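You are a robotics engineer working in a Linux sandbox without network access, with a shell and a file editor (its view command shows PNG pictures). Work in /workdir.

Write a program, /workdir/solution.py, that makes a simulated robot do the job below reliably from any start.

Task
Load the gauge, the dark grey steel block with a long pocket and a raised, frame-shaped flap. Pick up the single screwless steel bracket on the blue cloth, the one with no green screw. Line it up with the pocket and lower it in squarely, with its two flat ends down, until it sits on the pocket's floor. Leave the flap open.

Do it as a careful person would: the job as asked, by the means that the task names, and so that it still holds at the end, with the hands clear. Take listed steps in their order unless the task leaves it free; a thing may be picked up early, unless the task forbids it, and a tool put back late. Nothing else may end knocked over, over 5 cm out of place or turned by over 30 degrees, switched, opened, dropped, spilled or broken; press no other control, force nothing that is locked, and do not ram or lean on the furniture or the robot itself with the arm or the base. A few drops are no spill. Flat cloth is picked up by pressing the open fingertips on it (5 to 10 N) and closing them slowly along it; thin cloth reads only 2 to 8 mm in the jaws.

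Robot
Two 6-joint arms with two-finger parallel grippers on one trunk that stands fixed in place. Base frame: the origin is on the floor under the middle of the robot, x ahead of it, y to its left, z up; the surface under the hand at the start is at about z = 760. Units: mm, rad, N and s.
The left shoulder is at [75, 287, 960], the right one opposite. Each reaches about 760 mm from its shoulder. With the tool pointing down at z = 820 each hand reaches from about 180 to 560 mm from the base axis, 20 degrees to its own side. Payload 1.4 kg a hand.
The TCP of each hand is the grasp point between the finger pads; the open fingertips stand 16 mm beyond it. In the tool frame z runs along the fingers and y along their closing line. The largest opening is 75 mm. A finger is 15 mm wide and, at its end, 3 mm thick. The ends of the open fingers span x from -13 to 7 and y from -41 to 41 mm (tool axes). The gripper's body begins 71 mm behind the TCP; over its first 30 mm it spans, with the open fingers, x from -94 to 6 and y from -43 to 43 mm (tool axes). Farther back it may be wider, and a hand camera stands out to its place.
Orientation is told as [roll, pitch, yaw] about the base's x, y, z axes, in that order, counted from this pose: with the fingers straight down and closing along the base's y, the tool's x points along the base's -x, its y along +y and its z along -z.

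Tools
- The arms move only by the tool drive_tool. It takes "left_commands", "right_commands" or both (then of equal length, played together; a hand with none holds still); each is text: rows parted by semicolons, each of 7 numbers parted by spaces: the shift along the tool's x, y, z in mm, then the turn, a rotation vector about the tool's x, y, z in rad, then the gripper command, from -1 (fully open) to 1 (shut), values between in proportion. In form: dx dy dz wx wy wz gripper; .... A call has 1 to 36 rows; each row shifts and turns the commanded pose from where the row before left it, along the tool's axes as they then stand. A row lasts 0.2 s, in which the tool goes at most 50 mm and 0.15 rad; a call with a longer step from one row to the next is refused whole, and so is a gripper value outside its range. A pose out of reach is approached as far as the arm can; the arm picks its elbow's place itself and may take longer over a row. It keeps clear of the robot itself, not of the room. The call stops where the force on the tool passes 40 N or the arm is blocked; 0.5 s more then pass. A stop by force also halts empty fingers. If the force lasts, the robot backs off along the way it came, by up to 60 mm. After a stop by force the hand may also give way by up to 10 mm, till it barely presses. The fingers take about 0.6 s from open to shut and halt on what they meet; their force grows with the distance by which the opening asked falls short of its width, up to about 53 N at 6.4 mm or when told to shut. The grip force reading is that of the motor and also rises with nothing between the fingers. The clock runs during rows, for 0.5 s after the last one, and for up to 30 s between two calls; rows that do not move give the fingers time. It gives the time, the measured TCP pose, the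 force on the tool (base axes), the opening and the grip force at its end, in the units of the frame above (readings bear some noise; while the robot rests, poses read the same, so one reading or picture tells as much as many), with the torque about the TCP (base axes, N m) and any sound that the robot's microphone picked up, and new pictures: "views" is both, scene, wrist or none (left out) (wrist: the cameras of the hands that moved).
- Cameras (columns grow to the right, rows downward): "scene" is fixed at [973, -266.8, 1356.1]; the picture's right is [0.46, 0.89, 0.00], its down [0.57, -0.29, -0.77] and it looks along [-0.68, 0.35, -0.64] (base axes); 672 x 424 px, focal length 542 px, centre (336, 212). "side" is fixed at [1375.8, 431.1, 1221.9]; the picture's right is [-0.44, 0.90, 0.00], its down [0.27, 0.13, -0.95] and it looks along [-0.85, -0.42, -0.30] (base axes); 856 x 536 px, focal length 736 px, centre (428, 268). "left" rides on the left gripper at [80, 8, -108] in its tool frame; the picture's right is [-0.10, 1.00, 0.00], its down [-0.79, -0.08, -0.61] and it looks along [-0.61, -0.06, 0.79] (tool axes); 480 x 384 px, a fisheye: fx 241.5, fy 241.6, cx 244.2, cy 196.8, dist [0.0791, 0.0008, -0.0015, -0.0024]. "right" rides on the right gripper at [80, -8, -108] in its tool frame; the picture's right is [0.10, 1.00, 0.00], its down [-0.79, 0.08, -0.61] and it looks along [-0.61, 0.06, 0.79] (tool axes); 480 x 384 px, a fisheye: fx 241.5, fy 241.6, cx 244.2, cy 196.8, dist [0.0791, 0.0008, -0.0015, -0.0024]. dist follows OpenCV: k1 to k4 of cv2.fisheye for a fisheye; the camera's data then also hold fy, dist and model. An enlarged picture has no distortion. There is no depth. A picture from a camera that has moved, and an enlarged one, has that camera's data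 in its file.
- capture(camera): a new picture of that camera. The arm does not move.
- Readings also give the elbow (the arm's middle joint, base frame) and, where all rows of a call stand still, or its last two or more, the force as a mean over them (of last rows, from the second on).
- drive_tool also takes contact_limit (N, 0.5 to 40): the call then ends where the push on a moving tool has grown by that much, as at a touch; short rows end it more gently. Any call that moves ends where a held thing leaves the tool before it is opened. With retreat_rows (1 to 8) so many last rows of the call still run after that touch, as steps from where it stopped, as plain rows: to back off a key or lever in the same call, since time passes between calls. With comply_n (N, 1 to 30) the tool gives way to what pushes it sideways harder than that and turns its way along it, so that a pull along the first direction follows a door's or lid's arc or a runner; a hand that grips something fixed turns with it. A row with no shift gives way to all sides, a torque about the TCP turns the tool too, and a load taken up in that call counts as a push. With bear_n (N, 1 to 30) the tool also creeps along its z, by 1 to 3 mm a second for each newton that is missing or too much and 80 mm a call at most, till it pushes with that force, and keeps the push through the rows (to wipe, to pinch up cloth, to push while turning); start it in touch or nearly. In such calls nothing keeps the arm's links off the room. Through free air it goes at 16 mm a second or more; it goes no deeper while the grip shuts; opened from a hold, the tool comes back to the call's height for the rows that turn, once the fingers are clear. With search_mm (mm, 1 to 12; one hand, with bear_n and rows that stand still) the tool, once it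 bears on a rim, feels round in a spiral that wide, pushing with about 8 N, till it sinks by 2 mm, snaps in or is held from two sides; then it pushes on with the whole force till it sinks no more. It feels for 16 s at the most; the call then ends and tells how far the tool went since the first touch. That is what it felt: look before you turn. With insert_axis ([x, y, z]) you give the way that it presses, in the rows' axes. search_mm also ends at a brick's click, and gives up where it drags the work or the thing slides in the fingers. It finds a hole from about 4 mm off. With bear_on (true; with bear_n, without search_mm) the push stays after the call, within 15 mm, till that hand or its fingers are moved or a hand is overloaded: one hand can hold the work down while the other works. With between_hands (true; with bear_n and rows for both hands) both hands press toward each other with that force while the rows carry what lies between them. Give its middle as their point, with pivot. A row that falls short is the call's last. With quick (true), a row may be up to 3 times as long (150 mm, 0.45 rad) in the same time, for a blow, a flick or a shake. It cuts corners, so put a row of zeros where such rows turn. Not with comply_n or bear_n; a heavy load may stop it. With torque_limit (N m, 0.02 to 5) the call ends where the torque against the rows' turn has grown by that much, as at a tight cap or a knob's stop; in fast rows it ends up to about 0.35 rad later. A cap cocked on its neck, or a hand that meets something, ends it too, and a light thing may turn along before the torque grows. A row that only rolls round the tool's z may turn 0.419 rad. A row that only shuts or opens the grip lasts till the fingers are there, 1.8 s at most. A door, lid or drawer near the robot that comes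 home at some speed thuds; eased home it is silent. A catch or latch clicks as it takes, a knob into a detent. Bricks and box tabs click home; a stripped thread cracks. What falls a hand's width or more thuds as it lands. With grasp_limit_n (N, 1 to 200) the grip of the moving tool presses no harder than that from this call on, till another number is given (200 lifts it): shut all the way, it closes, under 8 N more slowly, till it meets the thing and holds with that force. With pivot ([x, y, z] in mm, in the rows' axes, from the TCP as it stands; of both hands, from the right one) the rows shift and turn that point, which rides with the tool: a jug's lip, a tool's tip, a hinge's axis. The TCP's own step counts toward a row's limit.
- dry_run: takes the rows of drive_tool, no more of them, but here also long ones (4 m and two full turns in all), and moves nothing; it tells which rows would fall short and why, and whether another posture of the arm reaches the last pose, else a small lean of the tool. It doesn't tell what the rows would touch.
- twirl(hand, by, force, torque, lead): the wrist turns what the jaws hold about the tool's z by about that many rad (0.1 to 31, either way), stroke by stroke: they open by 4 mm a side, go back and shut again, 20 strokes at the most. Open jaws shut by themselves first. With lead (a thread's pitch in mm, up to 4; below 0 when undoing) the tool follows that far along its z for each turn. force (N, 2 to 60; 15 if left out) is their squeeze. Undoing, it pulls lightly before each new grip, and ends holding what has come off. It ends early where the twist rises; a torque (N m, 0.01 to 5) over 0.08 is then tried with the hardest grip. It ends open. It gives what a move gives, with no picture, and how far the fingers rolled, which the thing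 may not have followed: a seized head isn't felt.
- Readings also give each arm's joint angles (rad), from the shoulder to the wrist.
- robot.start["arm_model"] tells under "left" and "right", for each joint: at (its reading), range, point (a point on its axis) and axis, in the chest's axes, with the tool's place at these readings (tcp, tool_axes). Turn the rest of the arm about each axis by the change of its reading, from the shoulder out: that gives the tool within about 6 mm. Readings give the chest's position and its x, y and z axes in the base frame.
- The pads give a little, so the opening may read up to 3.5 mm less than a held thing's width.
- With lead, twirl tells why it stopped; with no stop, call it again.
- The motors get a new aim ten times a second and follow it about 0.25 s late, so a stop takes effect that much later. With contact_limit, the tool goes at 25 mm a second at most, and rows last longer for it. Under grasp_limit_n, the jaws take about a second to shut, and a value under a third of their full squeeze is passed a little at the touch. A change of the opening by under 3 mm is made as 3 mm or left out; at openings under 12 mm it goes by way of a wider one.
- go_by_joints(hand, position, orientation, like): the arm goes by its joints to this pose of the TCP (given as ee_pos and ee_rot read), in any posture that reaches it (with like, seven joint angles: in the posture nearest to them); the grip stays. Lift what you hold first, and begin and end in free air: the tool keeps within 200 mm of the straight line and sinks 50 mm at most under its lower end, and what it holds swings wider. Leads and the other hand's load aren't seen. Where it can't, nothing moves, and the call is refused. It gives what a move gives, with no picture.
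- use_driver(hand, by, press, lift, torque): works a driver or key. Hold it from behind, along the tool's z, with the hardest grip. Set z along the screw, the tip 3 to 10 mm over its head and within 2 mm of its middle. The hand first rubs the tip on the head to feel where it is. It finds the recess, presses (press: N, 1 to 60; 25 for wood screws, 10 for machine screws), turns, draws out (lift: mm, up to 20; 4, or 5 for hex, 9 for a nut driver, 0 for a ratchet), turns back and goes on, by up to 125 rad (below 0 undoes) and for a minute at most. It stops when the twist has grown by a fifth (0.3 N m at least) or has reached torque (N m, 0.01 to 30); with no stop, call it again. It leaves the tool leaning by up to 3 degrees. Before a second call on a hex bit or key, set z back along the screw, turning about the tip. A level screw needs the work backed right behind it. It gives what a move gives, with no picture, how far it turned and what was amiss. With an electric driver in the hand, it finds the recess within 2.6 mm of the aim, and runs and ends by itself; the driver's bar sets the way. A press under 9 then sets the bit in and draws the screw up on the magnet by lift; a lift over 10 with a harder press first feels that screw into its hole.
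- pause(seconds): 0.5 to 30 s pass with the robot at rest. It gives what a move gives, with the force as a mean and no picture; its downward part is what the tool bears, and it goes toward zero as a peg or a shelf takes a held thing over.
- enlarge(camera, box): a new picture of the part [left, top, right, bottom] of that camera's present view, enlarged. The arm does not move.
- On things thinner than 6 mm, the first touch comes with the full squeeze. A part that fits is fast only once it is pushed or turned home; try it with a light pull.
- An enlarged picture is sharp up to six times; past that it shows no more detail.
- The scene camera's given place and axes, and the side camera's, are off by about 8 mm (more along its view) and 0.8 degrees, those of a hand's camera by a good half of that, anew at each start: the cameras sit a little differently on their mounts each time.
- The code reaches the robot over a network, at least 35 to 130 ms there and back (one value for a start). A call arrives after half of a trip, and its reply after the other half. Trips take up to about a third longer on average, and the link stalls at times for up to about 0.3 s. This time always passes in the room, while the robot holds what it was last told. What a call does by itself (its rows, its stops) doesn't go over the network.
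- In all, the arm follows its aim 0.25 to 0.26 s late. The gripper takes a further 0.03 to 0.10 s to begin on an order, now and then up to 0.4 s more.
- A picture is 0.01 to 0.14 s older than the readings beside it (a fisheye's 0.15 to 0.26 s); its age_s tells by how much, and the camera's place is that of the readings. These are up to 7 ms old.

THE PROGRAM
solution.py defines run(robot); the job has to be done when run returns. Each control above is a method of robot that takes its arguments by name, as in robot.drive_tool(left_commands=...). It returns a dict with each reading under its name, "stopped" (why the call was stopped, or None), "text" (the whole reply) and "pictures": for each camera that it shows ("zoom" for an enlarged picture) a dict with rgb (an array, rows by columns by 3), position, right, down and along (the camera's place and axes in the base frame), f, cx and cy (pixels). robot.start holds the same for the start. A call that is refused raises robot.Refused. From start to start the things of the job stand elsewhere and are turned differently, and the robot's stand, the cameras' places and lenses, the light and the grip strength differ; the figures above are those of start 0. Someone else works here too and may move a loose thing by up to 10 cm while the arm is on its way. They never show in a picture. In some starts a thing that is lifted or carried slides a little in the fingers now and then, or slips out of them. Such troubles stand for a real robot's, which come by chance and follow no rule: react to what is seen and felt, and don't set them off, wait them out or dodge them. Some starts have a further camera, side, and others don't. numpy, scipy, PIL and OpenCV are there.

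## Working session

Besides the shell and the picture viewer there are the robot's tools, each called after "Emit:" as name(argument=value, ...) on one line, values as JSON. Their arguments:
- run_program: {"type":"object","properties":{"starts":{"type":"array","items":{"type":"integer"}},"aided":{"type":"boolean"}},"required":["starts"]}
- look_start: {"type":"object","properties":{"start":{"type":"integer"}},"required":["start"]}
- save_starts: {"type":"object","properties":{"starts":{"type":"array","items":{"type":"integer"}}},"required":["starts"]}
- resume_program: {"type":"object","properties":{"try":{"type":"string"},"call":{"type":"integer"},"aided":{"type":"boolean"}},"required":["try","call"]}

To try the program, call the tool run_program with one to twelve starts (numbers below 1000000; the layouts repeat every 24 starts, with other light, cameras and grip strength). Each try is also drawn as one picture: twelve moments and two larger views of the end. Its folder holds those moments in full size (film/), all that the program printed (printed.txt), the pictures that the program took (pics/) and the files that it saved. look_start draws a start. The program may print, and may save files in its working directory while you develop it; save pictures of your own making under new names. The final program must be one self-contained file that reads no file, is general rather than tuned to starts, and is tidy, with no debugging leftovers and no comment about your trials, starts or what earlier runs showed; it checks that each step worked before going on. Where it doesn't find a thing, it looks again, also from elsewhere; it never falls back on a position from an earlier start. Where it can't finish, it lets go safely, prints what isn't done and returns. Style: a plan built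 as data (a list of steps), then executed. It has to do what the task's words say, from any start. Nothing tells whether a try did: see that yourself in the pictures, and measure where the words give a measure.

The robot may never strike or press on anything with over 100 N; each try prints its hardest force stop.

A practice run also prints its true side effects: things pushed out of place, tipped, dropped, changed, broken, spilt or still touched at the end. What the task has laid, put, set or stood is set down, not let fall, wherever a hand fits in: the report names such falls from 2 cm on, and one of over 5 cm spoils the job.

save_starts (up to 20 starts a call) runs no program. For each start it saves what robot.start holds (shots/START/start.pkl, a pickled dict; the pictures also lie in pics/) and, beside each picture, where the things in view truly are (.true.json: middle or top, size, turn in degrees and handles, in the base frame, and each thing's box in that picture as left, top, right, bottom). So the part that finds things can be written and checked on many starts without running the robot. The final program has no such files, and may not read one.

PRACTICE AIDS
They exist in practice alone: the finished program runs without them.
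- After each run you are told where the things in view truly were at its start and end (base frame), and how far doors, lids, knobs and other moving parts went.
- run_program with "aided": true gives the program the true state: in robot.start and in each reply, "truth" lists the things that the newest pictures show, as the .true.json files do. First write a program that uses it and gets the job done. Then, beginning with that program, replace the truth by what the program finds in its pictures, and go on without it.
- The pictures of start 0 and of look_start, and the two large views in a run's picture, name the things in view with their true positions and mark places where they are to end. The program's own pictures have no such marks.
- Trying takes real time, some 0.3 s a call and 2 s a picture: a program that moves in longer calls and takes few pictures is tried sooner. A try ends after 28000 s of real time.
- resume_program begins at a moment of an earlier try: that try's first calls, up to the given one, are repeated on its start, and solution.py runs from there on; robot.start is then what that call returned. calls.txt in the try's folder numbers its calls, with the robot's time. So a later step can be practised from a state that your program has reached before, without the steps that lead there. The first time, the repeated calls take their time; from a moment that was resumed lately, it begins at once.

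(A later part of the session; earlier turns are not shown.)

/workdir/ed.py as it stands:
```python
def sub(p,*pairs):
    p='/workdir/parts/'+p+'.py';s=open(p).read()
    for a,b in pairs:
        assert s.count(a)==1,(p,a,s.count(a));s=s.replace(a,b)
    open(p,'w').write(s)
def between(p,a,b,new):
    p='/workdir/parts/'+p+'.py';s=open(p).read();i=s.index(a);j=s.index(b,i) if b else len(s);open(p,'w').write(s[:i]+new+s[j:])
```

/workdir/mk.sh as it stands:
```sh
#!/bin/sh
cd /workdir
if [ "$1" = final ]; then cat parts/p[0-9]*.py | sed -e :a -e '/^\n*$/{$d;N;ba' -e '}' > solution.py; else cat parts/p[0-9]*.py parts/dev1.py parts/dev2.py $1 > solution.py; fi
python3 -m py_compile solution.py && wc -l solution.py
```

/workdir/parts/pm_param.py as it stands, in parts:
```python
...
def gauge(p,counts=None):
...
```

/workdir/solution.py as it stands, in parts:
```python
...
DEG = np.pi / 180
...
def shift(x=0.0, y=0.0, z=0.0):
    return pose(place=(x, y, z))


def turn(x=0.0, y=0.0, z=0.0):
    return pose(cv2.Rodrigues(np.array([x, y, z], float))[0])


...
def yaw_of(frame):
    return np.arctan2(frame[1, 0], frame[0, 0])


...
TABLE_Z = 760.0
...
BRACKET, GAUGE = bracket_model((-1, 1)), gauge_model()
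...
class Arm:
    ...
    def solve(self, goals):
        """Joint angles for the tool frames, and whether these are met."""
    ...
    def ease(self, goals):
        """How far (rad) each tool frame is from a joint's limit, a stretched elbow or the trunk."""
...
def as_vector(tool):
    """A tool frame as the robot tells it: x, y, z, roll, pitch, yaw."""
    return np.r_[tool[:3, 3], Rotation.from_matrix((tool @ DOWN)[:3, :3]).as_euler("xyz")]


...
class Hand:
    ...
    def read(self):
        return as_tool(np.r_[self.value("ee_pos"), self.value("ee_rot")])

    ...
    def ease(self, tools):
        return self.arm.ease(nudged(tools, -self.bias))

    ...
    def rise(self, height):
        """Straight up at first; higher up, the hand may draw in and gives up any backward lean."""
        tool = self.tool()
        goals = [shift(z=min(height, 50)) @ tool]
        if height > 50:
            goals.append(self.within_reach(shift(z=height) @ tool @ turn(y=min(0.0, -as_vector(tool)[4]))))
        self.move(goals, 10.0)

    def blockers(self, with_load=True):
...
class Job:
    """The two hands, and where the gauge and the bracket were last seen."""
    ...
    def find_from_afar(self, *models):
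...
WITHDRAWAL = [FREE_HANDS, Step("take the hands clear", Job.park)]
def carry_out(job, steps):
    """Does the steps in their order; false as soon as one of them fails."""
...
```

Emit:
run_program(starts=[180,181,182,183,184,185,186,187,188,189,190,191])

```text
start 180: the program ran to its end; ended at 166 s after 105 calls; force stops 0; side effects: none; picture: runs/039_start180/film.png
truly, at the start (base frame, mm): screwless steel bracket middle [470.0, 110.0, 770.0], turned -49.0 degrees; pocket of the gauge top [541.0, -235.0, 769.0], turned -31.0 degrees; brown liner paper middle [420.0, 400.0, 760.0], its own corners [[557.0, 239.0, 760.0], [533.0, 578.0, 760.0], [283.0, 561.0, 760.0], [307.0, 222.0, 760.0]], 100% lying open; flap of the gauge middle [559.0, -206.0, 821.0], turned to 100.0 degrees (shut 0.0, open 100.0); steel pocket gauge middle [539.0, -238.0, 772.0], turned -31.0 degrees
truly, at the end (base frame, mm): screwless steel bracket middle [541.0, -235.0, 780.0], turned -31.0 degrees; pocket of the gauge top [541.0, -235.0, 769.0], turned -31.0 degrees; brown liner paper middle [420.0, 400.0, 760.0], its own corners [[557.0, 239.0, 760.0], [533.0, 578.0, 760.0], [283.0, 561.0, 760.0], [307.0, 222.0, 760.0]], 100% lying open; flap of the gauge middle [559.0, -206.0, 821.0], turned to 100.0 degrees (shut 0.0, open 100.0); steel pocket gauge middle [539.0, -238.0, 772.0], turned -31.0 degrees; cream rag middle [540.0, -543.0, 777.0], its own corners [[533.0, -566.0, 761.0], [449.0, -557.0, 779.0], [533.0, -414.0, 761.0], [624.0, -553.0, 761.0]], 35% lying open
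truly, parts that move: flap of the gauge turns from 0 (shut) to 100 (open) degrees: 100 at the start, 100 to 100 on the way, 100 at the end
Could not pick up the bracket: the bracket is not where it was.

start 181: the program ran to its end; ended at 96 s after 75 calls; force stops 0; side effects: none; picture: runs/039_start181/film.png
truly, at the start (base frame, mm): screwless steel bracket middle [372.0, 92.0, 770.0], turned 62.0 degrees; pocket of the gauge top [389.0, -151.0, 769.0], turned -172.0 degrees; flap of the gauge middle [394.0, -184.0, 821.0], turned to 100.0 degrees (shut 0.0, open 100.0); steel pocket gauge middle [388.0, -147.0, 772.0], turned -172.0 degrees; brown liner paper middle [420.0, 400.0, 760.0], its own corners [[556.0, 239.0, 760.0], [533.0, 579.0, 760.0], [283.0, 561.0, 760.0], [307.0, 222.0, 760.0]], 100% lying open
truly, at the end (base frame, mm): screwless steel bracket middle [389.0, -151.0, 780.0], turned 8.0 degrees; pocket of the gauge top [389.0, -151.0, 769.0], turned -172.0 degrees; brown liner paper middle [420.0, 400.0, 760.0], its own corners [[556.0, 239.0, 760.0], [533.0, 579.0, 760.0], [283.0, 561.0, 760.0], [307.0, 222.0, 760.0]], 100% lying open; flap of the gauge middle [394.0, -184.0, 821.0], turned to 100.0 degrees (shut 0.0, open 100.0); steel pocket gauge middle [389.0, -147.0, 772.0], turned -172.0 degrees; cream rag middle [540.0, -543.0, 777.0], its own corners [[533.0, -566.0, 761.0], [449.0, -556.0, 779.0], [533.0, -413.0, 761.0], [624.0, -553.0, 761.0]], 35% lying open
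truly, parts that move: flap of the gauge turns from 0 (shut) to 100 (open) degrees: 100 at the start, 100 to 100 on the way, 100 at the end

start 182: the program ran to its end; ended at 246 s after 149 calls; force stops 0; side effects: none; picture: runs/039_start182/film.png
truly, at the start (base frame, mm): screwless steel bracket middle [693.0, 105.0, 770.0], turned 123.0 degrees; pocket of the gauge top [668.0, -115.0, 769.0], turned -104.0 degrees; steel pocket gauge middle [664.0, -114.0, 772.0], turned -104.0 degrees; brown liner paper middle [470.0, 450.0, 760.0], its own corners [[607.0, 289.0, 760.0], [583.0, 628.0, 760.0], [333.0, 611.0, 760.0], [357.0, 272.0, 760.0]], 100% lying open; flap of the gauge middle [701.0, -123.0, 821.0], turned to 100.0 degrees (shut 0.0, open 100.0)
truly, at the end (base frame, mm): screwless steel bracket middle [668.0, -115.0, 780.0], turned 76.0 degrees; pocket of the gauge top [667.0, -115.0, 769.0], turned -104.0 degrees; flap of the gauge middle [700.0, -123.0, 821.0], turned to 100.0 degrees (shut 0.0, open 100.0); steel pocket gauge middle [664.0, -114.0, 772.0], turned -104.0 degrees; brown liner paper middle [470.0, 450.0, 760.0], its own corners [[607.0, 289.0, 760.0], [583.0, 628.0, 760.0], [333.0, 611.0, 760.0], [357.0, 272.0, 760.0]], 100% lying open; cream rag middle [590.0, -493.0, 777.0], its own corners [[583.0, -516.0, 761.0], [499.0, -507.0, 779.0], [583.0, -364.0, 761.0], [674.0, -503.0, 761.0]], 35% lying open
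truly, parts that move: flap of the gauge turns from 0 (shut) to 100 (open) degrees: 100 at the start, 100 to 100 on the way, 100 at the end
Could not pick up the bracket: the bracket has shifted in the fingers.
Could not raise the hands: the left hand stopped: stopped in row 1 (left hand): the held thing left the tool; the commanded pose is now the measured one.
Could not pick up the bracket: the bracket is not where it was.
Could not raise the hands: the right hand stopped: it fell short.
Could not raise the hands: the right hand stopped: it fell short.
Not done: the hands are not clear.

start 183: the program ran to its end; ended at 127 s after 89 calls; force stops 0; side effects: none; picture: runs/039_start183/film.png
truly, at the start (base frame, mm): screwless steel bracket middle [430.0, 90.0, 770.0], turned 19.0 degrees; pocket of the gauge top [396.0, -121.0, 769.0], turned -122.0 degrees; flap of the gauge middle [425.0, -139.0, 821.0], turned to 100.0 degrees (shut 0.0, open 100.0); steel pocket gauge middle [393.0, -119.0, 772.0], turned -122.0 degrees; brown liner paper middle [420.0, 400.0, 760.0], its own corners [[556.0, 239.0, 760.0], [533.0, 579.0, 760.0], [283.0, 561.0, 760.0], [307.0, 222.0, 760.0]], 100% lying open
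truly, at the end (base frame, mm): screwless steel bracket middle [396.0, -121.0, 780.0], turned 58.0 degrees; pocket of the gauge top [396.0, -121.0, 769.0], turned -122.0 degrees; brown liner paper middle [420.0, 400.0, 760.0], its own corners [[556.0, 239.0, 760.0], [533.0, 579.0, 760.0], [283.0, 561.0, 760.0], [307.0, 222.0, 760.0]], 100% lying open; flap of the gauge middle [425.0, -139.0, 821.0], turned to 100.0 degrees (shut 0.0, open 100.0); steel pocket gauge middle [393.0, -119.0, 772.0], turned -122.0 degrees; cream rag middle [540.0, -543.0, 777.0], its own corners [[533.0, -566.0, 761.0], [449.0, -556.0, 779.0], [533.0, -413.0, 761.0], [624.0, -553.0, 761.0]], 35% lying open
truly, parts that move: flap of the gauge turns from 0 (shut) to 100 (open) degrees: 100 at the start, 100 to 100 on the way, 100 at the end
Could not pick up the bracket: the bracket is not where it was.

start 184: the program ran to its end; ended at 108 s after 77 calls; force stops 0; side effects: none; picture: runs/039_start184/film.png
truly, at the start (base frame, mm): screwless steel bracket middle [385.0, 135.0, 770.0], turned 17.0 degrees; pocket of the gauge top [398.0, -188.0, 769.0], turned -1.0 degrees; flap of the gauge middle [399.0, -154.0, 821.0], turned to 100.0 degrees (shut 0.0, open 100.0); steel pocket gauge middle [398.0, -192.0, 772.0], turned -1.0 degrees; brown liner paper middle [420.0, 350.0, 760.0], its own corners [[557.0, 189.0, 760.0], [533.0, 528.0, 760.0], [283.0, 511.0, 760.0], [307.0, 172.0, 760.0]], 100% lying open
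truly, at the end (base frame, mm): screwless steel bracket middle [398.0, -188.0, 780.0], turned -1.0 degrees; pocket of the gauge top [398.0, -188.0, 769.0], turned -1.0 degrees; brown liner paper middle [420.0, 350.0, 760.0], its own corners [[557.0, 189.0, 760.0], [533.0, 528.0, 760.0], [283.0, 511.0, 760.0], [307.0, 172.0, 760.0]], 100% lying open; flap of the gauge middle [399.0, -154.0, 821.0], turned to 100.0 degrees (shut 0.0, open 100.0); steel pocket gauge middle [398.0, -192.0, 772.0], turned -1.0 degrees; cream rag middle [540.0, -593.0, 777.0], its own corners [[533.0, -616.0, 761.0], [449.0, -607.0, 779.0], [533.0, -464.0, 761.0], [624.0, -603.0, 761.0]], 35% lying open
truly, parts that move: flap of the gauge turns from 0 (shut) to 100 (open) degrees: 100 at the start, 100 to 100 on the way, 100 at the end

start 185: the program ran to its end; ended at 100 s after 78 calls; force stops 0; side effects: none; picture: runs/039_start185/film.png
truly, at the start (base frame, mm): screwless steel bracket middle [487.0, -17.0, 770.0], turned -98.0 degrees; pocket of the gauge top [346.0, -228.0, 769.0], turned 53.0 degrees; flap of the gauge middle [319.0, -208.0, 821.0], turned to 100.0 degrees (shut 0.0, open 100.0); steel pocket gauge middle [349.0, -230.0, 772.0], turned 53.0 degrees; brown liner paper middle [370.0, 450.0, 760.0], its own corners [[507.0, 289.0, 760.0], [483.0, 628.0, 760.0], [233.0, 611.0, 760.0], [257.0, 272.0, 760.0]], 100% lying open; cream rag middle [490.0, -493.0, 777.0], its own corners [[483.0, -516.0, 761.0], [399.0, -507.0, 779.0], [483.0, -364.0, 761.0], [574.0, -503.0, 761.0]], 35% lying open
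truly, at the end (base frame, mm): screwless steel bracket middle [346.0, -228.0, 780.0], turned -127.0 degrees; pocket of the gauge top [346.0, -228.0, 769.0], turned 53.0 degrees; flap of the gauge middle [319.0, -208.0, 821.0], turned to 100.0 degrees (shut 0.0, open 100.0); brown liner paper middle [370.0, 450.0, 760.0], its own corners [[507.0, 289.0, 760.0], [483.0, 628.0, 760.0], [233.0, 611.0, 760.0], [257.0, 272.0, 760.0]], 100% lying open; steel pocket gauge middle [349.0, -230.0, 772.0], turned 53.0 degrees; cream rag middle [490.0, -493.0, 777.0], its own corners [[483.0, -516.0, 761.0], [399.0, -507.0, 779.0], [483.0, -364.0, 761.0], [574.0, -503.0, 761.0]], 35% lying open
truly, parts that move: flap of the gauge turns from 0 (shut) to 100 (open) degrees: 100 at the start, 100 to 100 on the way, 100 at the end

start 186: the program ran to its end; ended at 138 s after 104 calls; force stops 0; side effects: none; picture: runs/039_start186/film.png
truly, at the start (base frame, mm): screwless steel bracket middle [429.0, 103.0, 770.0], turned 9.0 degrees; pocket of the gauge top [460.0, -71.0, 769.0], turned -57.0 degrees; flap of the gauge middle [489.0, -53.0, 821.0], turned to 100.0 degrees (shut 0.0, open 100.0); steel pocket gauge middle [457.0, -73.0, 772.0], turned -57.0 degrees; brown liner paper middle [420.0, 350.0, 760.0], its own corners [[556.0, 189.0, 760.0], [533.0, 529.0, 760.0], [283.0, 511.0, 760.0], [307.0, 172.0, 760.0]], 100% lying open
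truly, at the end (base frame, mm): screwless steel bracket middle [460.0, -71.0, 780.0], turned -57.0 degrees; pocket of the gauge top [460.0, -71.0, 769.0], turned -57.0 degrees; brown liner paper middle [420.0, 350.0, 760.0], its own corners [[556.0, 189.0, 760.0], [533.0, 529.0, 760.0], [283.0, 511.0, 760.0], [307.0, 172.0, 760.0]], 100% lying open; cream rag middle [540.0, -593.0, 777.0], its own corners [[533.0, -616.0, 761.0], [449.0, -606.0, 779.0], [533.0, -463.0, 761.0], [624.0, -603.0, 761.0]], 35% lying open; steel pocket gauge middle [457.0, -73.0, 772.0], turned -57.0 degrees; flap of the gauge middle [489.0, -53.0, 821.0], turned to 100.0 degrees (shut 0.0, open 100.0)
truly, parts that move: flap of the gauge turns from 0 (shut) to 100 (open) degrees: 100 at the start, 100 to 100 on the way, 100 at the end
Could not pick up the bracket: the bracket is not where it was.

start 187: the program ran to its end; ended at 119 s after 80 calls; force stops 0; side effects: none; picture: runs/039_start187/film.png
truly, at the start (base frame, mm): screwless steel bracket middle [407.0, 118.0, 770.0], turned 6.0 degrees; pocket of the gauge top [401.0, -61.0, 769.0], turned -76.0 degrees; flap of the gauge middle [434.0, -52.0, 821.0], turned to 100.0 degrees (shut 0.0, open 100.0); steel pocket gauge middle [397.0, -62.0, 772.0], turned -76.0 degrees; brown liner paper middle [420.0, 400.0, 760.0], its own corners [[556.0, 239.0, 760.0], [533.0, 579.0, 760.0], [283.0, 561.0, 760.0], [307.0, 222.0, 760.0]], 100% lying open
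truly, at the end (base frame, mm): screwless steel bracket middle [401.0, -61.0, 780.0], turned -76.0 degrees; pocket of the gauge top [401.0, -61.0, 769.0], turned -76.0 degrees; brown liner paper middle [420.0, 400.0, 760.0], its own corners [[556.0, 239.0, 760.0], [533.0, 579.0, 760.0], [283.0, 561.0, 760.0], [307.0, 222.0, 760.0]], 100% lying open; cream rag middle [540.0, -543.0, 777.0], its own corners [[533.0, -566.0, 761.0], [449.0, -556.0, 779.0], [533.0, -413.0, 761.0], [624.0, -553.0, 761.0]], 35% lying open; flap of the gauge middle [434.0, -52.0, 821.0], turned to 100.0 degrees (shut 0.0, open 100.0); steel pocket gauge middle [397.0, -62.0, 772.0], turned -76.0 degrees
truly, parts that move: flap of the gauge turns from 0 (shut) to 100 (open) degrees: 100 at the start, 100 to 100 on the way, 100 at the end

start 188: the program ran to its end; ended at 169 s after 111 calls; force stops 0; side effects: none; picture: runs/039_start188/film.png
truly, at the start (base frame, mm): screwless steel bracket middle [620.0, 82.0, 770.0], turned -46.0 degrees; pocket of the gauge top [578.0, -127.0, 769.0], turned -54.0 degrees; brown liner paper middle [420.0, 350.0, 760.0], its own corners [[556.0, 189.0, 760.0], [533.0, 529.0, 760.0], [283.0, 511.0, 760.0], [307.0, 172.0, 760.0]], 100% lying open; flap of the gauge middle [606.0, -107.0, 821.0], turned to 100.0 degrees (shut 0.0, open 100.0); steel pocket gauge middle [575.0, -129.0, 772.0], turned -54.0 degrees
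truly, at the end (base frame, mm): screwless steel bracket middle [578.0, -126.0, 780.0], turned -54.0 degrees; pocket of the gauge top [578.0, -127.0, 769.0], turned -54.0 degrees; brown liner paper middle [420.0, 350.0, 760.0], its own corners [[556.0, 189.0, 760.0], [533.0, 529.0, 760.0], [283.0, 511.0, 760.0], [307.0, 172.0, 760.0]], 100% lying open; cream rag middle [540.0, -593.0, 777.0], its own corners [[533.0, -616.0, 761.0], [449.0, -606.0, 779.0], [533.0, -463.0, 761.0], [624.0, -603.0, 761.0]], 35% lying open; steel pocket gauge middle [575.0, -129.0, 772.0], turned -54.0 degrees
truly, parts that move: flap of the gauge turns from 0 (shut) to 100 (open) degrees: 100 at the start, 100 to 100 on the way, 100 at the end

start 189: the program ran to its end; ended at 111 s after 78 calls; force stops 0; side effects: none; picture: runs/039_start189/film.png
truly, at the start (base frame, mm): screwless steel bracket middle [494.0, 116.0, 770.0], turned -68.0 degrees; pocket of the gauge top [499.0, -152.0, 769.0], turned -63.0 degrees; brown liner paper middle [420.0, 400.0, 760.0], its own corners [[556.0, 239.0, 760.0], [533.0, 579.0, 760.0], [283.0, 561.0, 760.0], [307.0, 222.0, 760.0]], 100% lying open; flap of the gauge middle [529.0, -137.0, 821.0], turned to 100.0 degrees (shut 0.0, open 100.0); steel pocket gauge middle [495.0, -154.0, 772.0], turned -63.0 degrees
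truly, at the end (base frame, mm): screwless steel bracket middle [500.0, -152.0, 780.0], turned -63.0 degrees; pocket of the gauge top [499.0, -152.0, 769.0], turned -63.0 degrees; brown liner paper middle [420.0, 400.0, 760.0], its own corners [[556.0, 239.0, 760.0], [533.0, 579.0, 760.0], [283.0, 561.0, 760.0], [307.0, 222.0, 760.0]], 100% lying open; cream rag middle [540.0, -543.0, 777.0], its own corners [[533.0, -566.0, 761.0], [449.0, -556.0, 779.0], [533.0, -413.0, 761.0], [624.0, -553.0, 761.0]], 35% lying open; steel pocket gauge middle [496.0, -154.0, 772.0], turned -63.0 degrees; flap of the gauge middle [530.0, -136.0, 821.0], turned to 100.0 degrees (shut 0.0, open 100.0)
truly, parts that move: flap of the gauge turns from 0 (shut) to 100 (open) degrees: 100 at the start, 100 to 100 on the way, 100 at the end

start 190: the program ran to its end; ended at 114 s after 88 calls; force stops 0; side effects: none; picture: runs/039_start190/film.png
truly, at the start (base frame, mm): screwless steel bracket middle [446.0, 86.0, 770.0], turned 99.0 degrees; pocket of the gauge top [422.0, -218.0, 769.0], turned -47.0 degrees; flap of the gauge middle [447.0, -195.0, 821.0], turned to 100.0 degrees (shut 0.0, open 100.0); brown liner paper middle [420.0, 350.0, 760.0], its own corners [[557.0, 189.0, 760.0], [533.0, 528.0, 760.0], [283.0, 511.0, 760.0], [307.0, 172.0, 760.0]], 100% lying open; steel pocket gauge middle [419.0, -221.0, 772.0], turned -47.0 degrees
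truly, at the end (base frame, mm): screwless steel bracket middle [422.0, -218.0, 780.0], turned 133.0 degrees; pocket of the gauge top [422.0, -218.0, 769.0], turned -47.0 degrees; brown liner paper middle [420.0, 350.0, 760.0], its own corners [[557.0, 189.0, 760.0], [533.0, 528.0, 760.0], [283.0, 511.0, 760.0], [307.0, 172.0, 760.0]], 100% lying open; flap of the gauge middle [447.0, -195.0, 821.0], turned to 100.0 degrees (shut 0.0, open 100.0); steel pocket gauge middle [419.0, -221.0, 772.0], turned -47.0 degrees; cream rag middle [540.0, -593.0, 777.0], its own corners [[533.0, -616.0, 761.0], [449.0, -607.0, 779.0], [533.0, -464.0, 761.0], [624.0, -603.0, 761.0]], 35% lying open
truly, parts that move: flap of the gauge turns from 0 (shut) to 100 (open) degrees: 100 at the start, 100 to 100 on the way, 100 at the end

start 191: the program ran to its end; ended at 122 s after 84 calls; force stops 0; side effects: none; picture: runs/039_start191/film.png
truly, at the start (base frame, mm): screwless steel bracket middle [464.0, -88.0, 770.0], turned 6.0 degrees; pocket of the gauge top [464.0, -314.0, 769.0], turned 102.0 degrees; flap of the gauge middle [431.0, -321.0, 821.0], turned to 100.0 degrees (shut 0.0, open 100.0); brown liner paper middle [470.0, 400.0, 760.0], its own corners [[607.0, 239.0, 760.0], [583.0, 578.0, 760.0], [333.0, 561.0, 760.0], [357.0, 222.0, 760.0]], 100% lying open; steel pocket gauge middle [468.0, -313.0, 772.0], turned 102.0 degrees
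truly, at the end (base frame, mm): screwless steel bracket middle [464.0, -314.0, 780.0], turned -78.0 degrees; pocket of the gauge top [464.0, -314.0, 769.0], turned 102.0 degrees; flap of the gauge middle [431.0, -321.0, 821.0], turned to 100.0 degrees (shut 0.0, open 100.0); steel pocket gauge middle [468.0, -313.0, 772.0], turned 102.0 degrees; brown liner paper middle [470.0, 400.0, 760.0], its own corners [[607.0, 239.0, 760.0], [583.0, 578.0, 760.0], [333.0, 561.0, 760.0], [357.0, 222.0, 760.0]], 100% lying open; cream rag middle [590.0, -543.0, 777.0], its own corners [[583.0, -566.0, 761.0], [499.0, -557.0, 779.0], [583.0, -414.0, 761.0], [674.0, -553.0, 761.0]], 35% lying open
truly, parts that move: flap of the gauge turns from 0 (shut) to 100 (open) degrees: 100 at the start, 100 to 100 on the way, 100 at the end
```

View /workdir/runs/039_start182/film.png

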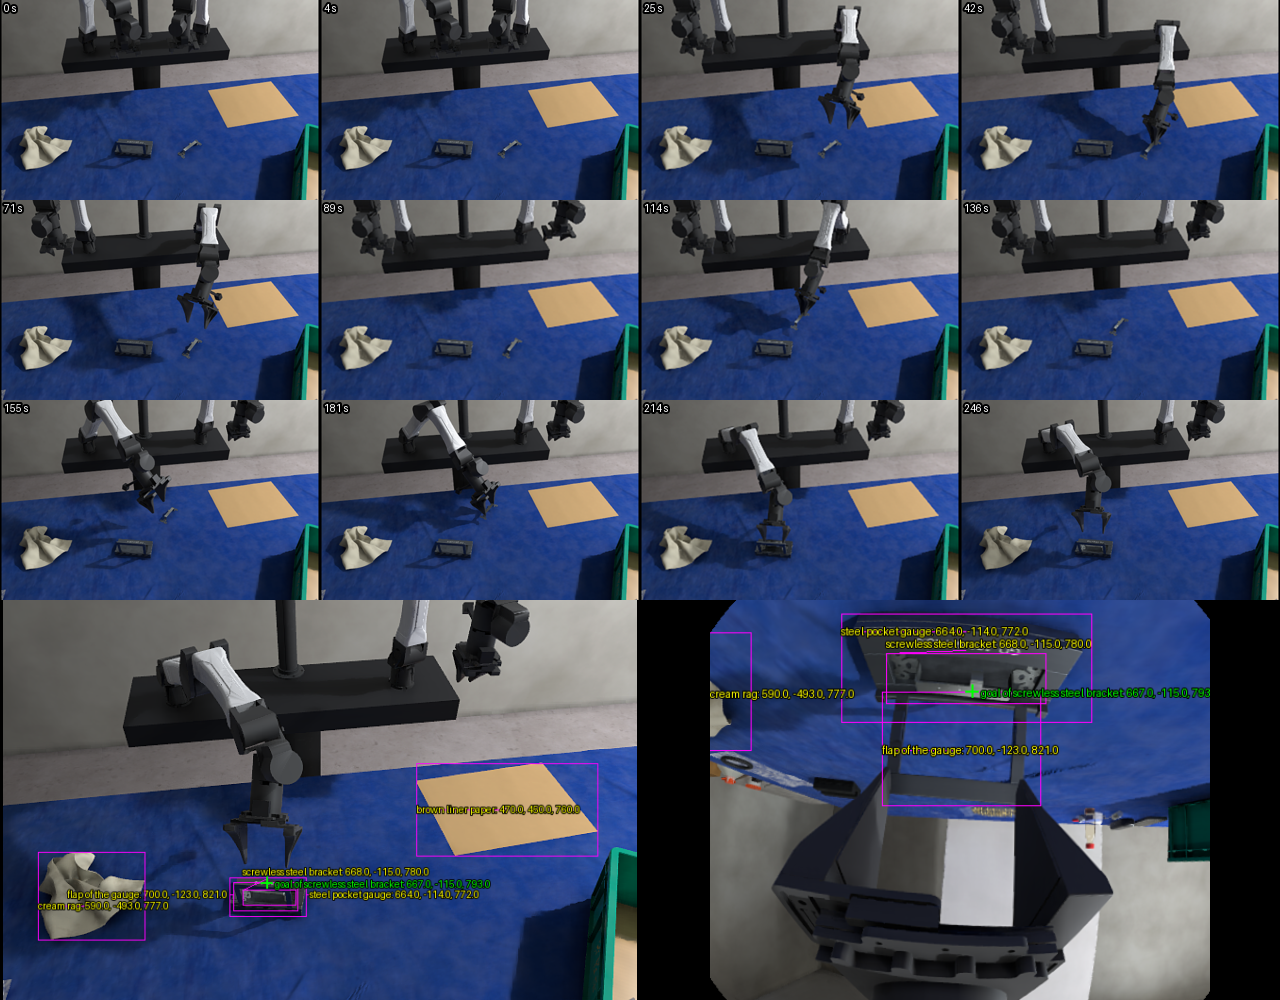

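```bash
cd /workdir; tail -16 runs/039_start182/calls.txt; ls runs/039_start182 runs/039_start182/film; cat parts/p5_kin.py
```

```text
134 227.7 s drive_tool
135 227.8 s enlarge
136 229.6 s drive_tool
137 229.7 s enlarge
138 231.5 s drive_tool
139 231.6 s enlarge
140 234.3 s drive_tool
141 234.4 s enlarge
142 236.0 s drive_tool
143 236.1 s enlarge
144 238.2 s drive_tool
145 240.1 s drive_tool
146 243.3 s drive_tool
147 243.4 s enlarge
148 244.6 s drive_tool
149 245.6 s drive_tool
runs/039_start182:
calls.txt
film
film.png
pics
printed.txt
solution.py

runs/039_start182/film:
00_0s.png
01_4s.png
02_25s.png
03_42s.png
04_71s.png
05_89s.png
06_114s.png
07_136s.png
08_155s.png
09_181s.png
10_214s.png
11_246s.png
# ----------------------------------------------------------------------------
# Reach and clearance
# ----------------------------------------------------------------------------

DOWN = pose(np.diag([-1.0, 1.0, -1.0]))
SHOULDER = 1            # the joint that lifts the arm
TRUNK_FRONT = 150.0     # the robot keeps a hand's camera ahead of this x
CAMERA_HOUSING = box((-15, 100), (-22, 22), (-134, -102))
WRIST_SOLIDS = [solid(CAMERA_HOUSING), solid(box((-84, -4), (-40, 40), (-270, -101)))]


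def bounds(tools, points):
    """The least x, y and z of points that ride with the tool, for each tool frame."""
    tools = np.reshape(tools, (-1, 4, 4))
    return (tools[:, :3, :3] @ points.T).min(axis=2) + tools[:, :3, 3]


def height_of(frame, points):
    """How high over the cloth the lowest of the points is that ride with the frame."""
    return bounds(frame, points)[0, 2] - TABLE_Z


class Arm:
    """An arm's kinematics, for many poses at once."""

    def __init__(self, reading, side):
        model = reading["arm_model"][side]
        chest = pose(np.transpose(reading["chest axes"]), reading["chest position"])
        real = norm(model["axis"], axis=1) > 0.5
        self.at = np.array(model["at"])[real]
        self.limits = np.array(model["range"])[real]
        self.points = apply(chest, model["point"])[real]
        self.axes = unit(np.array(model["axis"])[real] @ chest[:3, :3].T)
        self.tool = chest @ pose(np.transpose(model["tool_axes"]), model["tcp"])

    def forward(self, angles):
        """Tool frames, and each joint's point and axis."""
        frames = np.tile(np.eye(4), (len(angles), 1, 1))
        points, axes = [], []
        for point, axis, change in zip(self.points, self.axes, (angles - self.at).T):
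            points.append(frames[:, :3, :3] @ point + frames[:, :3, 3])
            axes.append(frames[:, :3, :3] @ axis)
            joint = np.tile(np.eye(4), (len(angles), 1, 1))
            joint[:, :3, :3] = Rotation.from_rotvec(change[:, None] * axis).as_matrix()
            joint[:, :3, 3] = point - joint[:, :3, :3] @ point
            frames = frames @ joint
        return frames @ self.tool, np.stack(points, 1), np.stack(axes, 1)

    def solve(self, goals):
        """Joint angles for the tool frames, and whether these are met."""
        goals = np.reshape(goals, (-1, 4, 4))
        angles = np.tile(self.at, (len(goals), 1))
        for _ in range(16):
            tools, points, axes = self.forward(angles)
            twist = Rotation.from_matrix(goals[:, :3, :3] @ tools[:, :3, :3].transpose(0, 2, 1))
            miss = np.c_[(goals[:, :3, 3] - tools[:, :3, 3]) / 300, twist.as_rotvec()]
            rates = np.concatenate([np.cross(axes, tools[:, None, :3, 3] - points) / 300, axes], axis=2)
            damped = rates @ rates.transpose(0, 2, 1) + 1e-3 * np.eye(6)
            step = np.linalg.solve(damped, rates @ miss[..., None])[..., 0]
            angles = angles + step / np.maximum(1, norm(step, axis=1, keepdims=True) / 0.5)
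            angles = np.clip(angles, *(self.limits + [-0.3, 0.3]).T)
        return angles, norm(miss, axis=1) < 1e-3

    def ease(self, goals):
        """How far (rad) each tool frame is from a joint's limit, a stretched elbow or the trunk."""
        angles, met = self.solve(goals)
        points = self.forward(angles)[1]
        bones = norm(points[:, 2] - points[:, 1], axis=1) + norm(points[:, 3] - points[:, 2], axis=1)
        spare = (bones - norm(points[:, 3] - points[:, 1], axis=1)) / 220
        room = np.minimum(angles - self.limits[:, 0], self.limits[:, 1] - angles).min(axis=1)
        ahead = (bounds(goals, CAMERA_HOUSING)[:, 0] - TRUNK_FRONT) / 130
        return np.where(met, np.min([room, spare, ahead], axis=0), -1.0)


GAUGE_SKIN = np.vstack([GAUGE.points[GAUGE.kind == OUTLINE][::4], GAUGE.corners,
                        apply(FLAP, box(range(-40, 41, 10), (0,), range(10, 61, 10))),
                        box(range(-60, 61, 15), (-25, -18.3, 18.3), (0,))])
FLAP_SKIN = GAUGE_SKIN[GAUGE_SKIN[:, 2] > 10]


def distance(frames, solids, points):
    """The least distance (at the safe side) from the points to solids that ride with each frame."""
    frames = np.reshape(frames, (-1, 4, 4))
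    local = ((points - frames[:, None, :3, 3]) @ frames[:, :3, :3]).astype(np.float32)
    least = np.full(len(frames), np.inf)
    for planes in solids:
        planes = planes.astype(np.float32)
        outside = reduce(np.maximum, (local @ plane[:3] + plane[3] for plane in planes))
        least = np.minimum(least, outside.min(axis=1))
    return least


def clearance(tools, opening, gauge, skin=GAUGE_SKIN):
    """The gap between the hand and the gauge with its flap."""
    return distance(tools, hand_model(round(opening)).solids + WRIST_SOLIDS, apply(gauge, skin))


def as_vector(tool):
    """A tool frame as the robot tells it: x, y, z, roll, pitch, yaw."""
    return np.r_[tool[:3, 3], Rotation.from_matrix((tool @ DOWN)[:3, :3]).as_euler("xyz")]


def as_tool(vector):
    return pose(Rotation.from_euler("xyz", vector[3:]).as_matrix(), vector[:3]) @ DOWN


def trace(start, vias, goal, pitch=20.0):
    """Tool frames along straight legs through the via points, turning evenly on the way."""
    start, goal = as_vector(start), as_vector(goal)
    places = np.array([start[:3], *vias, goal[:3]])
    across = np.r_[0, np.cumsum(norm(np.diff(places[:, :2], axis=0), axis=1) + 0.01)]
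    knots = np.c_[places, start[3:] + np.outer(across / across[-1], goal[3:] - start[3:])]
    vectors = []
    for first, last in zip(knots, knots[1:]):
        count = 1 + int(max(norm((last - first)[:3]), 200 * norm((last - first)[3:])) / pitch)
        vectors += list(np.linspace(first, last, count + 1)[1:])
    return np.array([as_tool(vector) for vector in vectors])


def route(hand, goal, gauge):
    """A way for the hand to goal that keeps off the flap; a load goes round it, low over the cloth."""
    start = hand.tool()
    ends = np.array([start[:3, 3], goal[:3, 3]])

    def room(tools):
        gaps = clearance(tools, max(hand.opening, hand.value("gripper_width")), gauge, FLAP_SKIN)
        if hand.load is not None:
            gaps = np.minimum(gaps, distance(tools @ hand.load, BRACKET.solids, apply(gauge, FLAP_SKIN)))
        return gaps

    def beside(radius, angle):
        return np.r_[apply(gauge, [radius * np.cos(angle), 30 + radius * np.sin(angle), 0])[:2], ends[:, 2].max()]

    ways = [[]]
    if hand.load is not None:
        for radius, angle in product((120, 160, 210, 260), np.arange(0, 360, 20) * DEG):
            ways.append([beside(radius, angle)])
            for arc in (-3.2, -2.1, -1.0, 1.0, 2.1, 3.2):
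                ways.append([beside(radius, angle + part) for part in np.linspace(0, arc, 4)])
        ways.sort(key=lambda vias: norm(np.diff([ends[0], *vias, ends[1]], axis=0), axis=1).sum())
    off_flap = np.sign(apply(inv(gauge @ FLAP), ends)[:, 1:2]) * gauge[:2, 1]
    for top, inward, aside in product((TABLE_Z + 160, TABLE_Z + 200), (0, 0.2, 0.4), (0, 45)):
        places = ends[:, :2] + inward * (hand.home - ends[:, :2]) + aside * off_flap
        first, last = np.c_[places, np.maximum(ends[:, 2], top)]
        ways += [[first, last], [first, np.r_[hand.home, top], last]]

    end_room = room(np.array([start, goal]))
    least_ease = min(0.04, hand.ease([start, goal]).min() - 0.02)
    for slope, vias in product((0.15, 0.03), ways):
        tools = trace(start, vias, goal)
        away = norm(tools[:, None, :3, 3] - ends, axis=2)
        needed = np.minimum(30.0, (np.minimum(0.8 * end_room, end_room - 1) + slope * away).min(axis=1))
        if all(np.all(room(tools[::k]) > needed[::k]) and np.all(hand.ease(tools[::k]) > least_ease) for k in (5, 1)):
            return tools
    return None


# ----------------------------------------------------------------------------
# Ways to hold the bracket
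# ----------------------------------------------------------------------------

# frame is the tool's in the bracket's; seats tells whether the grip is steady enough for the pocket;
# laid is the bracket's frame over the cloth when this grip lets go of it there.
Grip = namedtuple("Grip", "kind frame opening width force cost seats laid", defaults=(np.eye(4),))


def over_tips(attitude, place):
    """The tool frame whose fingertips have their middle over the place and reach down to it."""
    tips = apply(attitude, [[6, 0, 16], [-5.5, 0, 16]])
    return shift(*place - np.r_[tips.mean(axis=0)[:2], tips[:, 2].min()]) @ attitude


def upright_grips():
    """Across the bridge beside its tab, or lengthwise by the legs; leaning gives the arm more reach."""
    grips = []
    for yaw, lean in product((0, np.pi), range(0, 49, 4)):
        leaning = DOWN @ turn(y=-lean * DEG)
        for x, side, twist in product((-14, 25), (0, -6, 6, -13, 13), (0, -12, 12)):
            frame = shift(x, 0, BRIDGE_TOP - SHEET / 2) @ turn(z=yaw + twist * DEG) @ turn(side * DEG) @ leaning
            cost = abs(lean - 12) / 70 + (side / 11) ** 2 + abs(twist) / 15 + 0.8 * (x > 0)
            grips.append(Grip(("across", yaw), frame @ shift(z=-8.5), 32.0, 2 * BRIDGE_HALF[1],
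                              15 if abs(side) > 8 else 200, cost, x < 0 and abs(side) < 8 and twist == 0))
        frame = over_tips(turn(z=yaw + np.pi / 2) @ leaning, (0, 0, 6))
        grips.append(Grip(("lengthwise", yaw), frame, FULL_OPENING, 2 * BRIDGE_HALF[0],
                          200, 0.3 + abs(lean - 12) / 120, True))
    return grips


def lying_grips(leans):
    """For a bracket on its side: one finger inside a leg, the other on the far edge of its flat end.

    leans holds the hand's way round, its lean to take the bracket and its lean to set it down.
    """
    inner, outer = BRIDGE_HALF[0] - SHEET, BRACKET_HALF[0]
    grips = []
    for roll, end, (way, first, last) in product(SIDE_ROLLS, (-1, 1), leans):
        side = way * np.sign(roll)
        attitude = turn(-roll) @ turn(z=side * np.pi / 2) @ DOWN @ turn(y=-first * DEG)
        frame = shift(end * (inner + outer) / 2, 0, 2.5) @ attitude @ shift(z=-10)
        left = roll + side * (last - first) * DEG
        grips.append(Grip(("lying", end, first == last), frame, 36.0, outer - inner,
                          25, 2 * abs(left), False, on_edge(left)))
    return grips


# A change of lean stands the bracket on the edges of its flat ends, from where it rocks onto them.
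# Where no arm can lean so far, the bracket is first turned on the cloth as it lies.
RIGHTING_GRIPS = lying_grips([(1, 48, -30), (1, 43, -30)])
TURNING_GRIPS = lying_grips([(-1, 10, 10), (-1, 28, 28), (-1, 45, 45), (1, 20, 20)])
GRIPS = upright_grips() + RIGHTING_GRIPS + TURNING_GRIPS


def loosened(grip):
    """The opening at which the fingers let go."""
    return min(FULL_OPENING, grip.width + 14)
```

```bash
cd /workdir && cat > parts/x11.py <<'EOF'


def run(robot):
    job = Job(robot)
    hand = job.hands["right"]
    tool = hand.read()
    print("pose", as_vector(tool).round(2), robot.start["right_joint angles"])
    print("ease going up", [round(float(hand.ease(shift(z=z) @ tool)[0]), 3) for z in (0, 10, 20, 30, 40, 50, 60)])
    try:
        hand.rise(50)
    except Setback as e:
        print(e)
    print(hand.reply["text"][:700])
EOF
cat parts/p[0-9]*.py parts/x11.py > solution.py; python3 -m py_compile solution.py
```

```text
(no output)
```

Emit:
resume_program(try="039_start182", call=146)

```text
start 182: the program ran to its end; ended at 245 s after 3 calls; force stops 0; side effects: none; picture: runs/040_start182/film.png
truly, at the start (base frame, mm): screwless steel bracket middle [693.0, 105.0, 770.0], turned 123.0 degrees; pocket of the gauge top [668.0, -115.0, 769.0], turned -104.0 degrees; steel pocket gauge middle [664.0, -114.0, 772.0], turned -104.0 degrees; brown liner paper middle [470.0, 450.0, 760.0], its own corners [[607.0, 289.0, 760.0], [583.0, 628.0, 760.0], [333.0, 611.0, 760.0], [357.0, 272.0, 760.0]], 100% lying open; flap of the gauge middle [701.0, -123.0, 821.0], turned to 100.0 degrees (shut 0.0, open 100.0)
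truly, at the end (base frame, mm): screwless steel bracket middle [668.0, -115.0, 780.0], turned 76.0 degrees; pocket of the gauge top [667.0, -115.0, 769.0], turned -104.0 degrees; flap of the gauge middle [700.0, -123.0, 821.0], turned to 100.0 degrees (shut 0.0, open 100.0); steel pocket gauge middle [664.0, -114.0, 772.0], turned -104.0 degrees; brown liner paper middle [470.0, 450.0, 760.0], its own corners [[607.0, 289.0, 760.0], [583.0, 628.0, 760.0], [333.0, 611.0, 760.0], [357.0, 272.0, 760.0]], 100% lying open; cream rag middle [590.0, -493.0, 777.0], its own corners [[583.0, -516.0, 761.0], [499.0, -507.0, 779.0], [583.0, -364.0, 761.0], [674.0, -503.0, 761.0]], 35% lying open
truly, parts that move: flap of the gauge turns from 0 (shut) to 100 (open) degrees: 100 at the start, 100 to 100 on the way, 100 at the end
pose [ 6.518e+02 -1.105e+02  8.305e+02 -7.000e-02 -7.100e-01 -2.200e-01] [0.394, 1.274, 0.0, 0.496, 0.796, 2.016, 0.51]
ease going up [0.02, 0.011, 0.002, -1.0, -1.0, -1.0, -1.0]
the right hand stopped: it fell short
clock: 244.8
left_ee_pos: [281.5, 378.5, 1001.2]
left_ee_rot: [-0.035, 0.007, 0.002]
left_force: [-0.5, -0.6, -0.2]
left_wrist_torque: [-0.03, -0.03, 0.05]
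left_gripper_width: 25.5
left_grip_force: 0.0
left_joint angles: [-0.307, 0.035, 0.0, 1.707, 1.415, 1.539, -0.305]
left_elbow: [88.1, 308.9, 1223.9]
right_ee_pos: [652.4, -110.0, 860.8]
right_ee_rot: [-0.056, -0.719, -0.23]
right_force: [5.1, 1.4, -0.9]
right_wrist_torque: [0.0, 0.08, 0.07]
right_gripper_width: 75.1
right_grip_force: 0.0
right_joint angles: [0.394, 1.295, 0.0, 0.339, 0.92, 2.016, 0.51]
right_elbow: [313.0, -195.0, 1032.1]
right hand out of reach, approached as far as the arm can: row 3 (row 3: the arm is stretched; short
```

```bash
cd /workdir && python3 - <<'EOF'
from ed import *
sub('p6_hand', ('''        """Straight up at first; higher up, the hand may draw in and gives up any backward lean."""
        tool = self.tool()
''', '''        """Straight up at first; higher up, the hand may draw in and gives up any backward lean.

        An arm that would be stretched on the straight part stops short of that.
        """
        limits = [z for z in range(0, 51, 10) if not self.arm.solve(shift(z=z + 15) @ self.read())[1].all()]
        tool, height = self.tool(), min([height, *limits])
'''))
EOF
cat > parts/x11.py <<'EOF'


def run(robot):
    job = Job(robot)
    hand = job.hands["right"]
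    job.gauge = job.find_from_afar(GAUGE)
    print("gauge", job.gauge[:3, 3].round(), round(yaw_of(job.gauge) / DEG))
    for step in WITHDRAWAL:
        print(step.words, carry_out(job, [step]), as_vector(hand.read()).round(2))
EOF
cat parts/p[0-9]*.py parts/x11.py > solution.py; python3 -m py_compile solution.py; grep -n "\.rise(" parts/p*.py
```

```text
parts/p7_job.py:418:    hand.rise(LOOK_HEIGHT)
parts/p7_job.py:509:            hand.rise(lowest - hand.tool()[2, 3])
```

Emit:
resume_program(try="039_start182", call=146)

```text
start 182: the program crashed; ended at 244 s after 2 calls; force stops 0; side effects: none; picture: runs/041_start182/film.png
truly, at the start (base frame, mm): screwless steel bracket middle [693.0, 105.0, 770.0], turned 123.0 degrees; pocket of the gauge top [668.0, -115.0, 769.0], turned -104.0 degrees; steel pocket gauge middle [664.0, -114.0, 772.0], turned -104.0 degrees; brown liner paper middle [470.0, 450.0, 760.0], its own corners [[607.0, 289.0, 760.0], [583.0, 628.0, 760.0], [333.0, 611.0, 760.0], [357.0, 272.0, 760.0]], 100% lying open; flap of the gauge middle [701.0, -123.0, 821.0], turned to 100.0 degrees (shut 0.0, open 100.0)
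truly, at the end (base frame, mm): screwless steel bracket middle [668.0, -115.0, 780.0], turned 76.0 degrees; pocket of the gauge top [667.0, -115.0, 769.0], turned -104.0 degrees; flap of the gauge middle [700.0, -123.0, 821.0], turned to 100.0 degrees (shut 0.0, open 100.0); steel pocket gauge middle [664.0, -114.0, 772.0], turned -104.0 degrees; brown liner paper middle [470.0, 450.0, 760.0], its own corners [[607.0, 289.0, 760.0], [583.0, 628.0, 760.0], [333.0, 611.0, 760.0], [357.0, 272.0, 760.0]], 100% lying open; cream rag middle [590.0, -493.0, 777.0], its own corners [[583.0, -516.0, 761.0], [499.0, -507.0, 779.0], [583.0, -364.0, 761.0], [674.0, -503.0, 761.0]], 35% lying open
truly, parts that move: flap of the gauge turns from 0 (shut) to 100 (open) degrees: 100 at the start, 100 to 100 on the way, 100 at the end
Traceback (most recent call last):
  File "solution.py", line 1751, in run
    print("gauge", job.gauge[:3, 3].round(), round(yaw_of(job.gauge) / DEG))
                   ~~~~~~~~~^^^^^^^
TypeError: 'NoneType' object is not subscriptable
```

```bash
cd /workdir && cat > parts/x11.py <<'EOF'


def run(robot):
    job = Job(robot)
    hand = job.hands["right"]
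    print("fixed cameras", list(job.errors))
    job.gauge = shift(668, -115, TABLE_Z) @ turn(z=-104 * DEG) @ GAUGE.rest
    for step in WITHDRAWAL:
        print(step.words, carry_out(job, [step]), as_vector(hand.read()).round(2))
EOF
cat parts/p[0-9]*.py parts/x11.py > solution.py; python3 -m py_compile solution.py
```

```text
(no output)
```

Emit:
resume_program(try="039_start182", call=146)

```text
start 182: the program ran to its end; ended at 250 s after 4 calls; force stops 0; side effects: none; picture: runs/042_start182/film.png
truly, at the start (base frame, mm): screwless steel bracket middle [693.0, 105.0, 770.0], turned 123.0 degrees; pocket of the gauge top [668.0, -115.0, 769.0], turned -104.0 degrees; steel pocket gauge middle [664.0, -114.0, 772.0], turned -104.0 degrees; brown liner paper middle [470.0, 450.0, 760.0], its own corners [[607.0, 289.0, 760.0], [583.0, 628.0, 760.0], [333.0, 611.0, 760.0], [357.0, 272.0, 760.0]], 100% lying open; flap of the gauge middle [701.0, -123.0, 821.0], turned to 100.0 degrees (shut 0.0, open 100.0)
truly, at the end (base frame, mm): screwless steel bracket middle [668.0, -115.0, 780.0], turned 76.0 degrees; pocket of the gauge top [667.0, -115.0, 769.0], turned -104.0 degrees; brown liner paper middle [470.0, 450.0, 760.0], its own corners [[607.0, 289.0, 760.0], [583.0, 628.0, 760.0], [333.0, 611.0, 760.0], [357.0, 272.0, 760.0]], 100% lying open; cream rag middle [590.0, -493.0, 777.0], its own corners [[583.0, -516.0, 761.0], [499.0, -507.0, 779.0], [583.0, -364.0, 761.0], [674.0, -503.0, 761.0]], 35% lying open
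truly, parts that move: flap of the gauge turns from 0 (shut) to 100 (open) degrees: 100 at the start, 100 to 100 on the way, 100 at the end
fixed cameras []
raise the hands True [ 6.523e+02 -1.101e+02  8.434e+02 -6.000e-02 -7.100e-01 -2.300e-01]
take the hands clear True [ 2.8010e+02 -3.7500e+02  1.0027e+03  0.0000e+00 -2.0000e-02 -1.0000e-02]
```

```bash
cd /workdir && awk 'length>120' parts/p[0-9]*.py; ./mk.sh final; md5sum solution.py; mkdir -p bak/043 && cp parts/*.py solution.py bak/043/
```

```text
1744 solution.py
92b4d9853cf7361e5ebf6d4f5da3be17  solution.py
```

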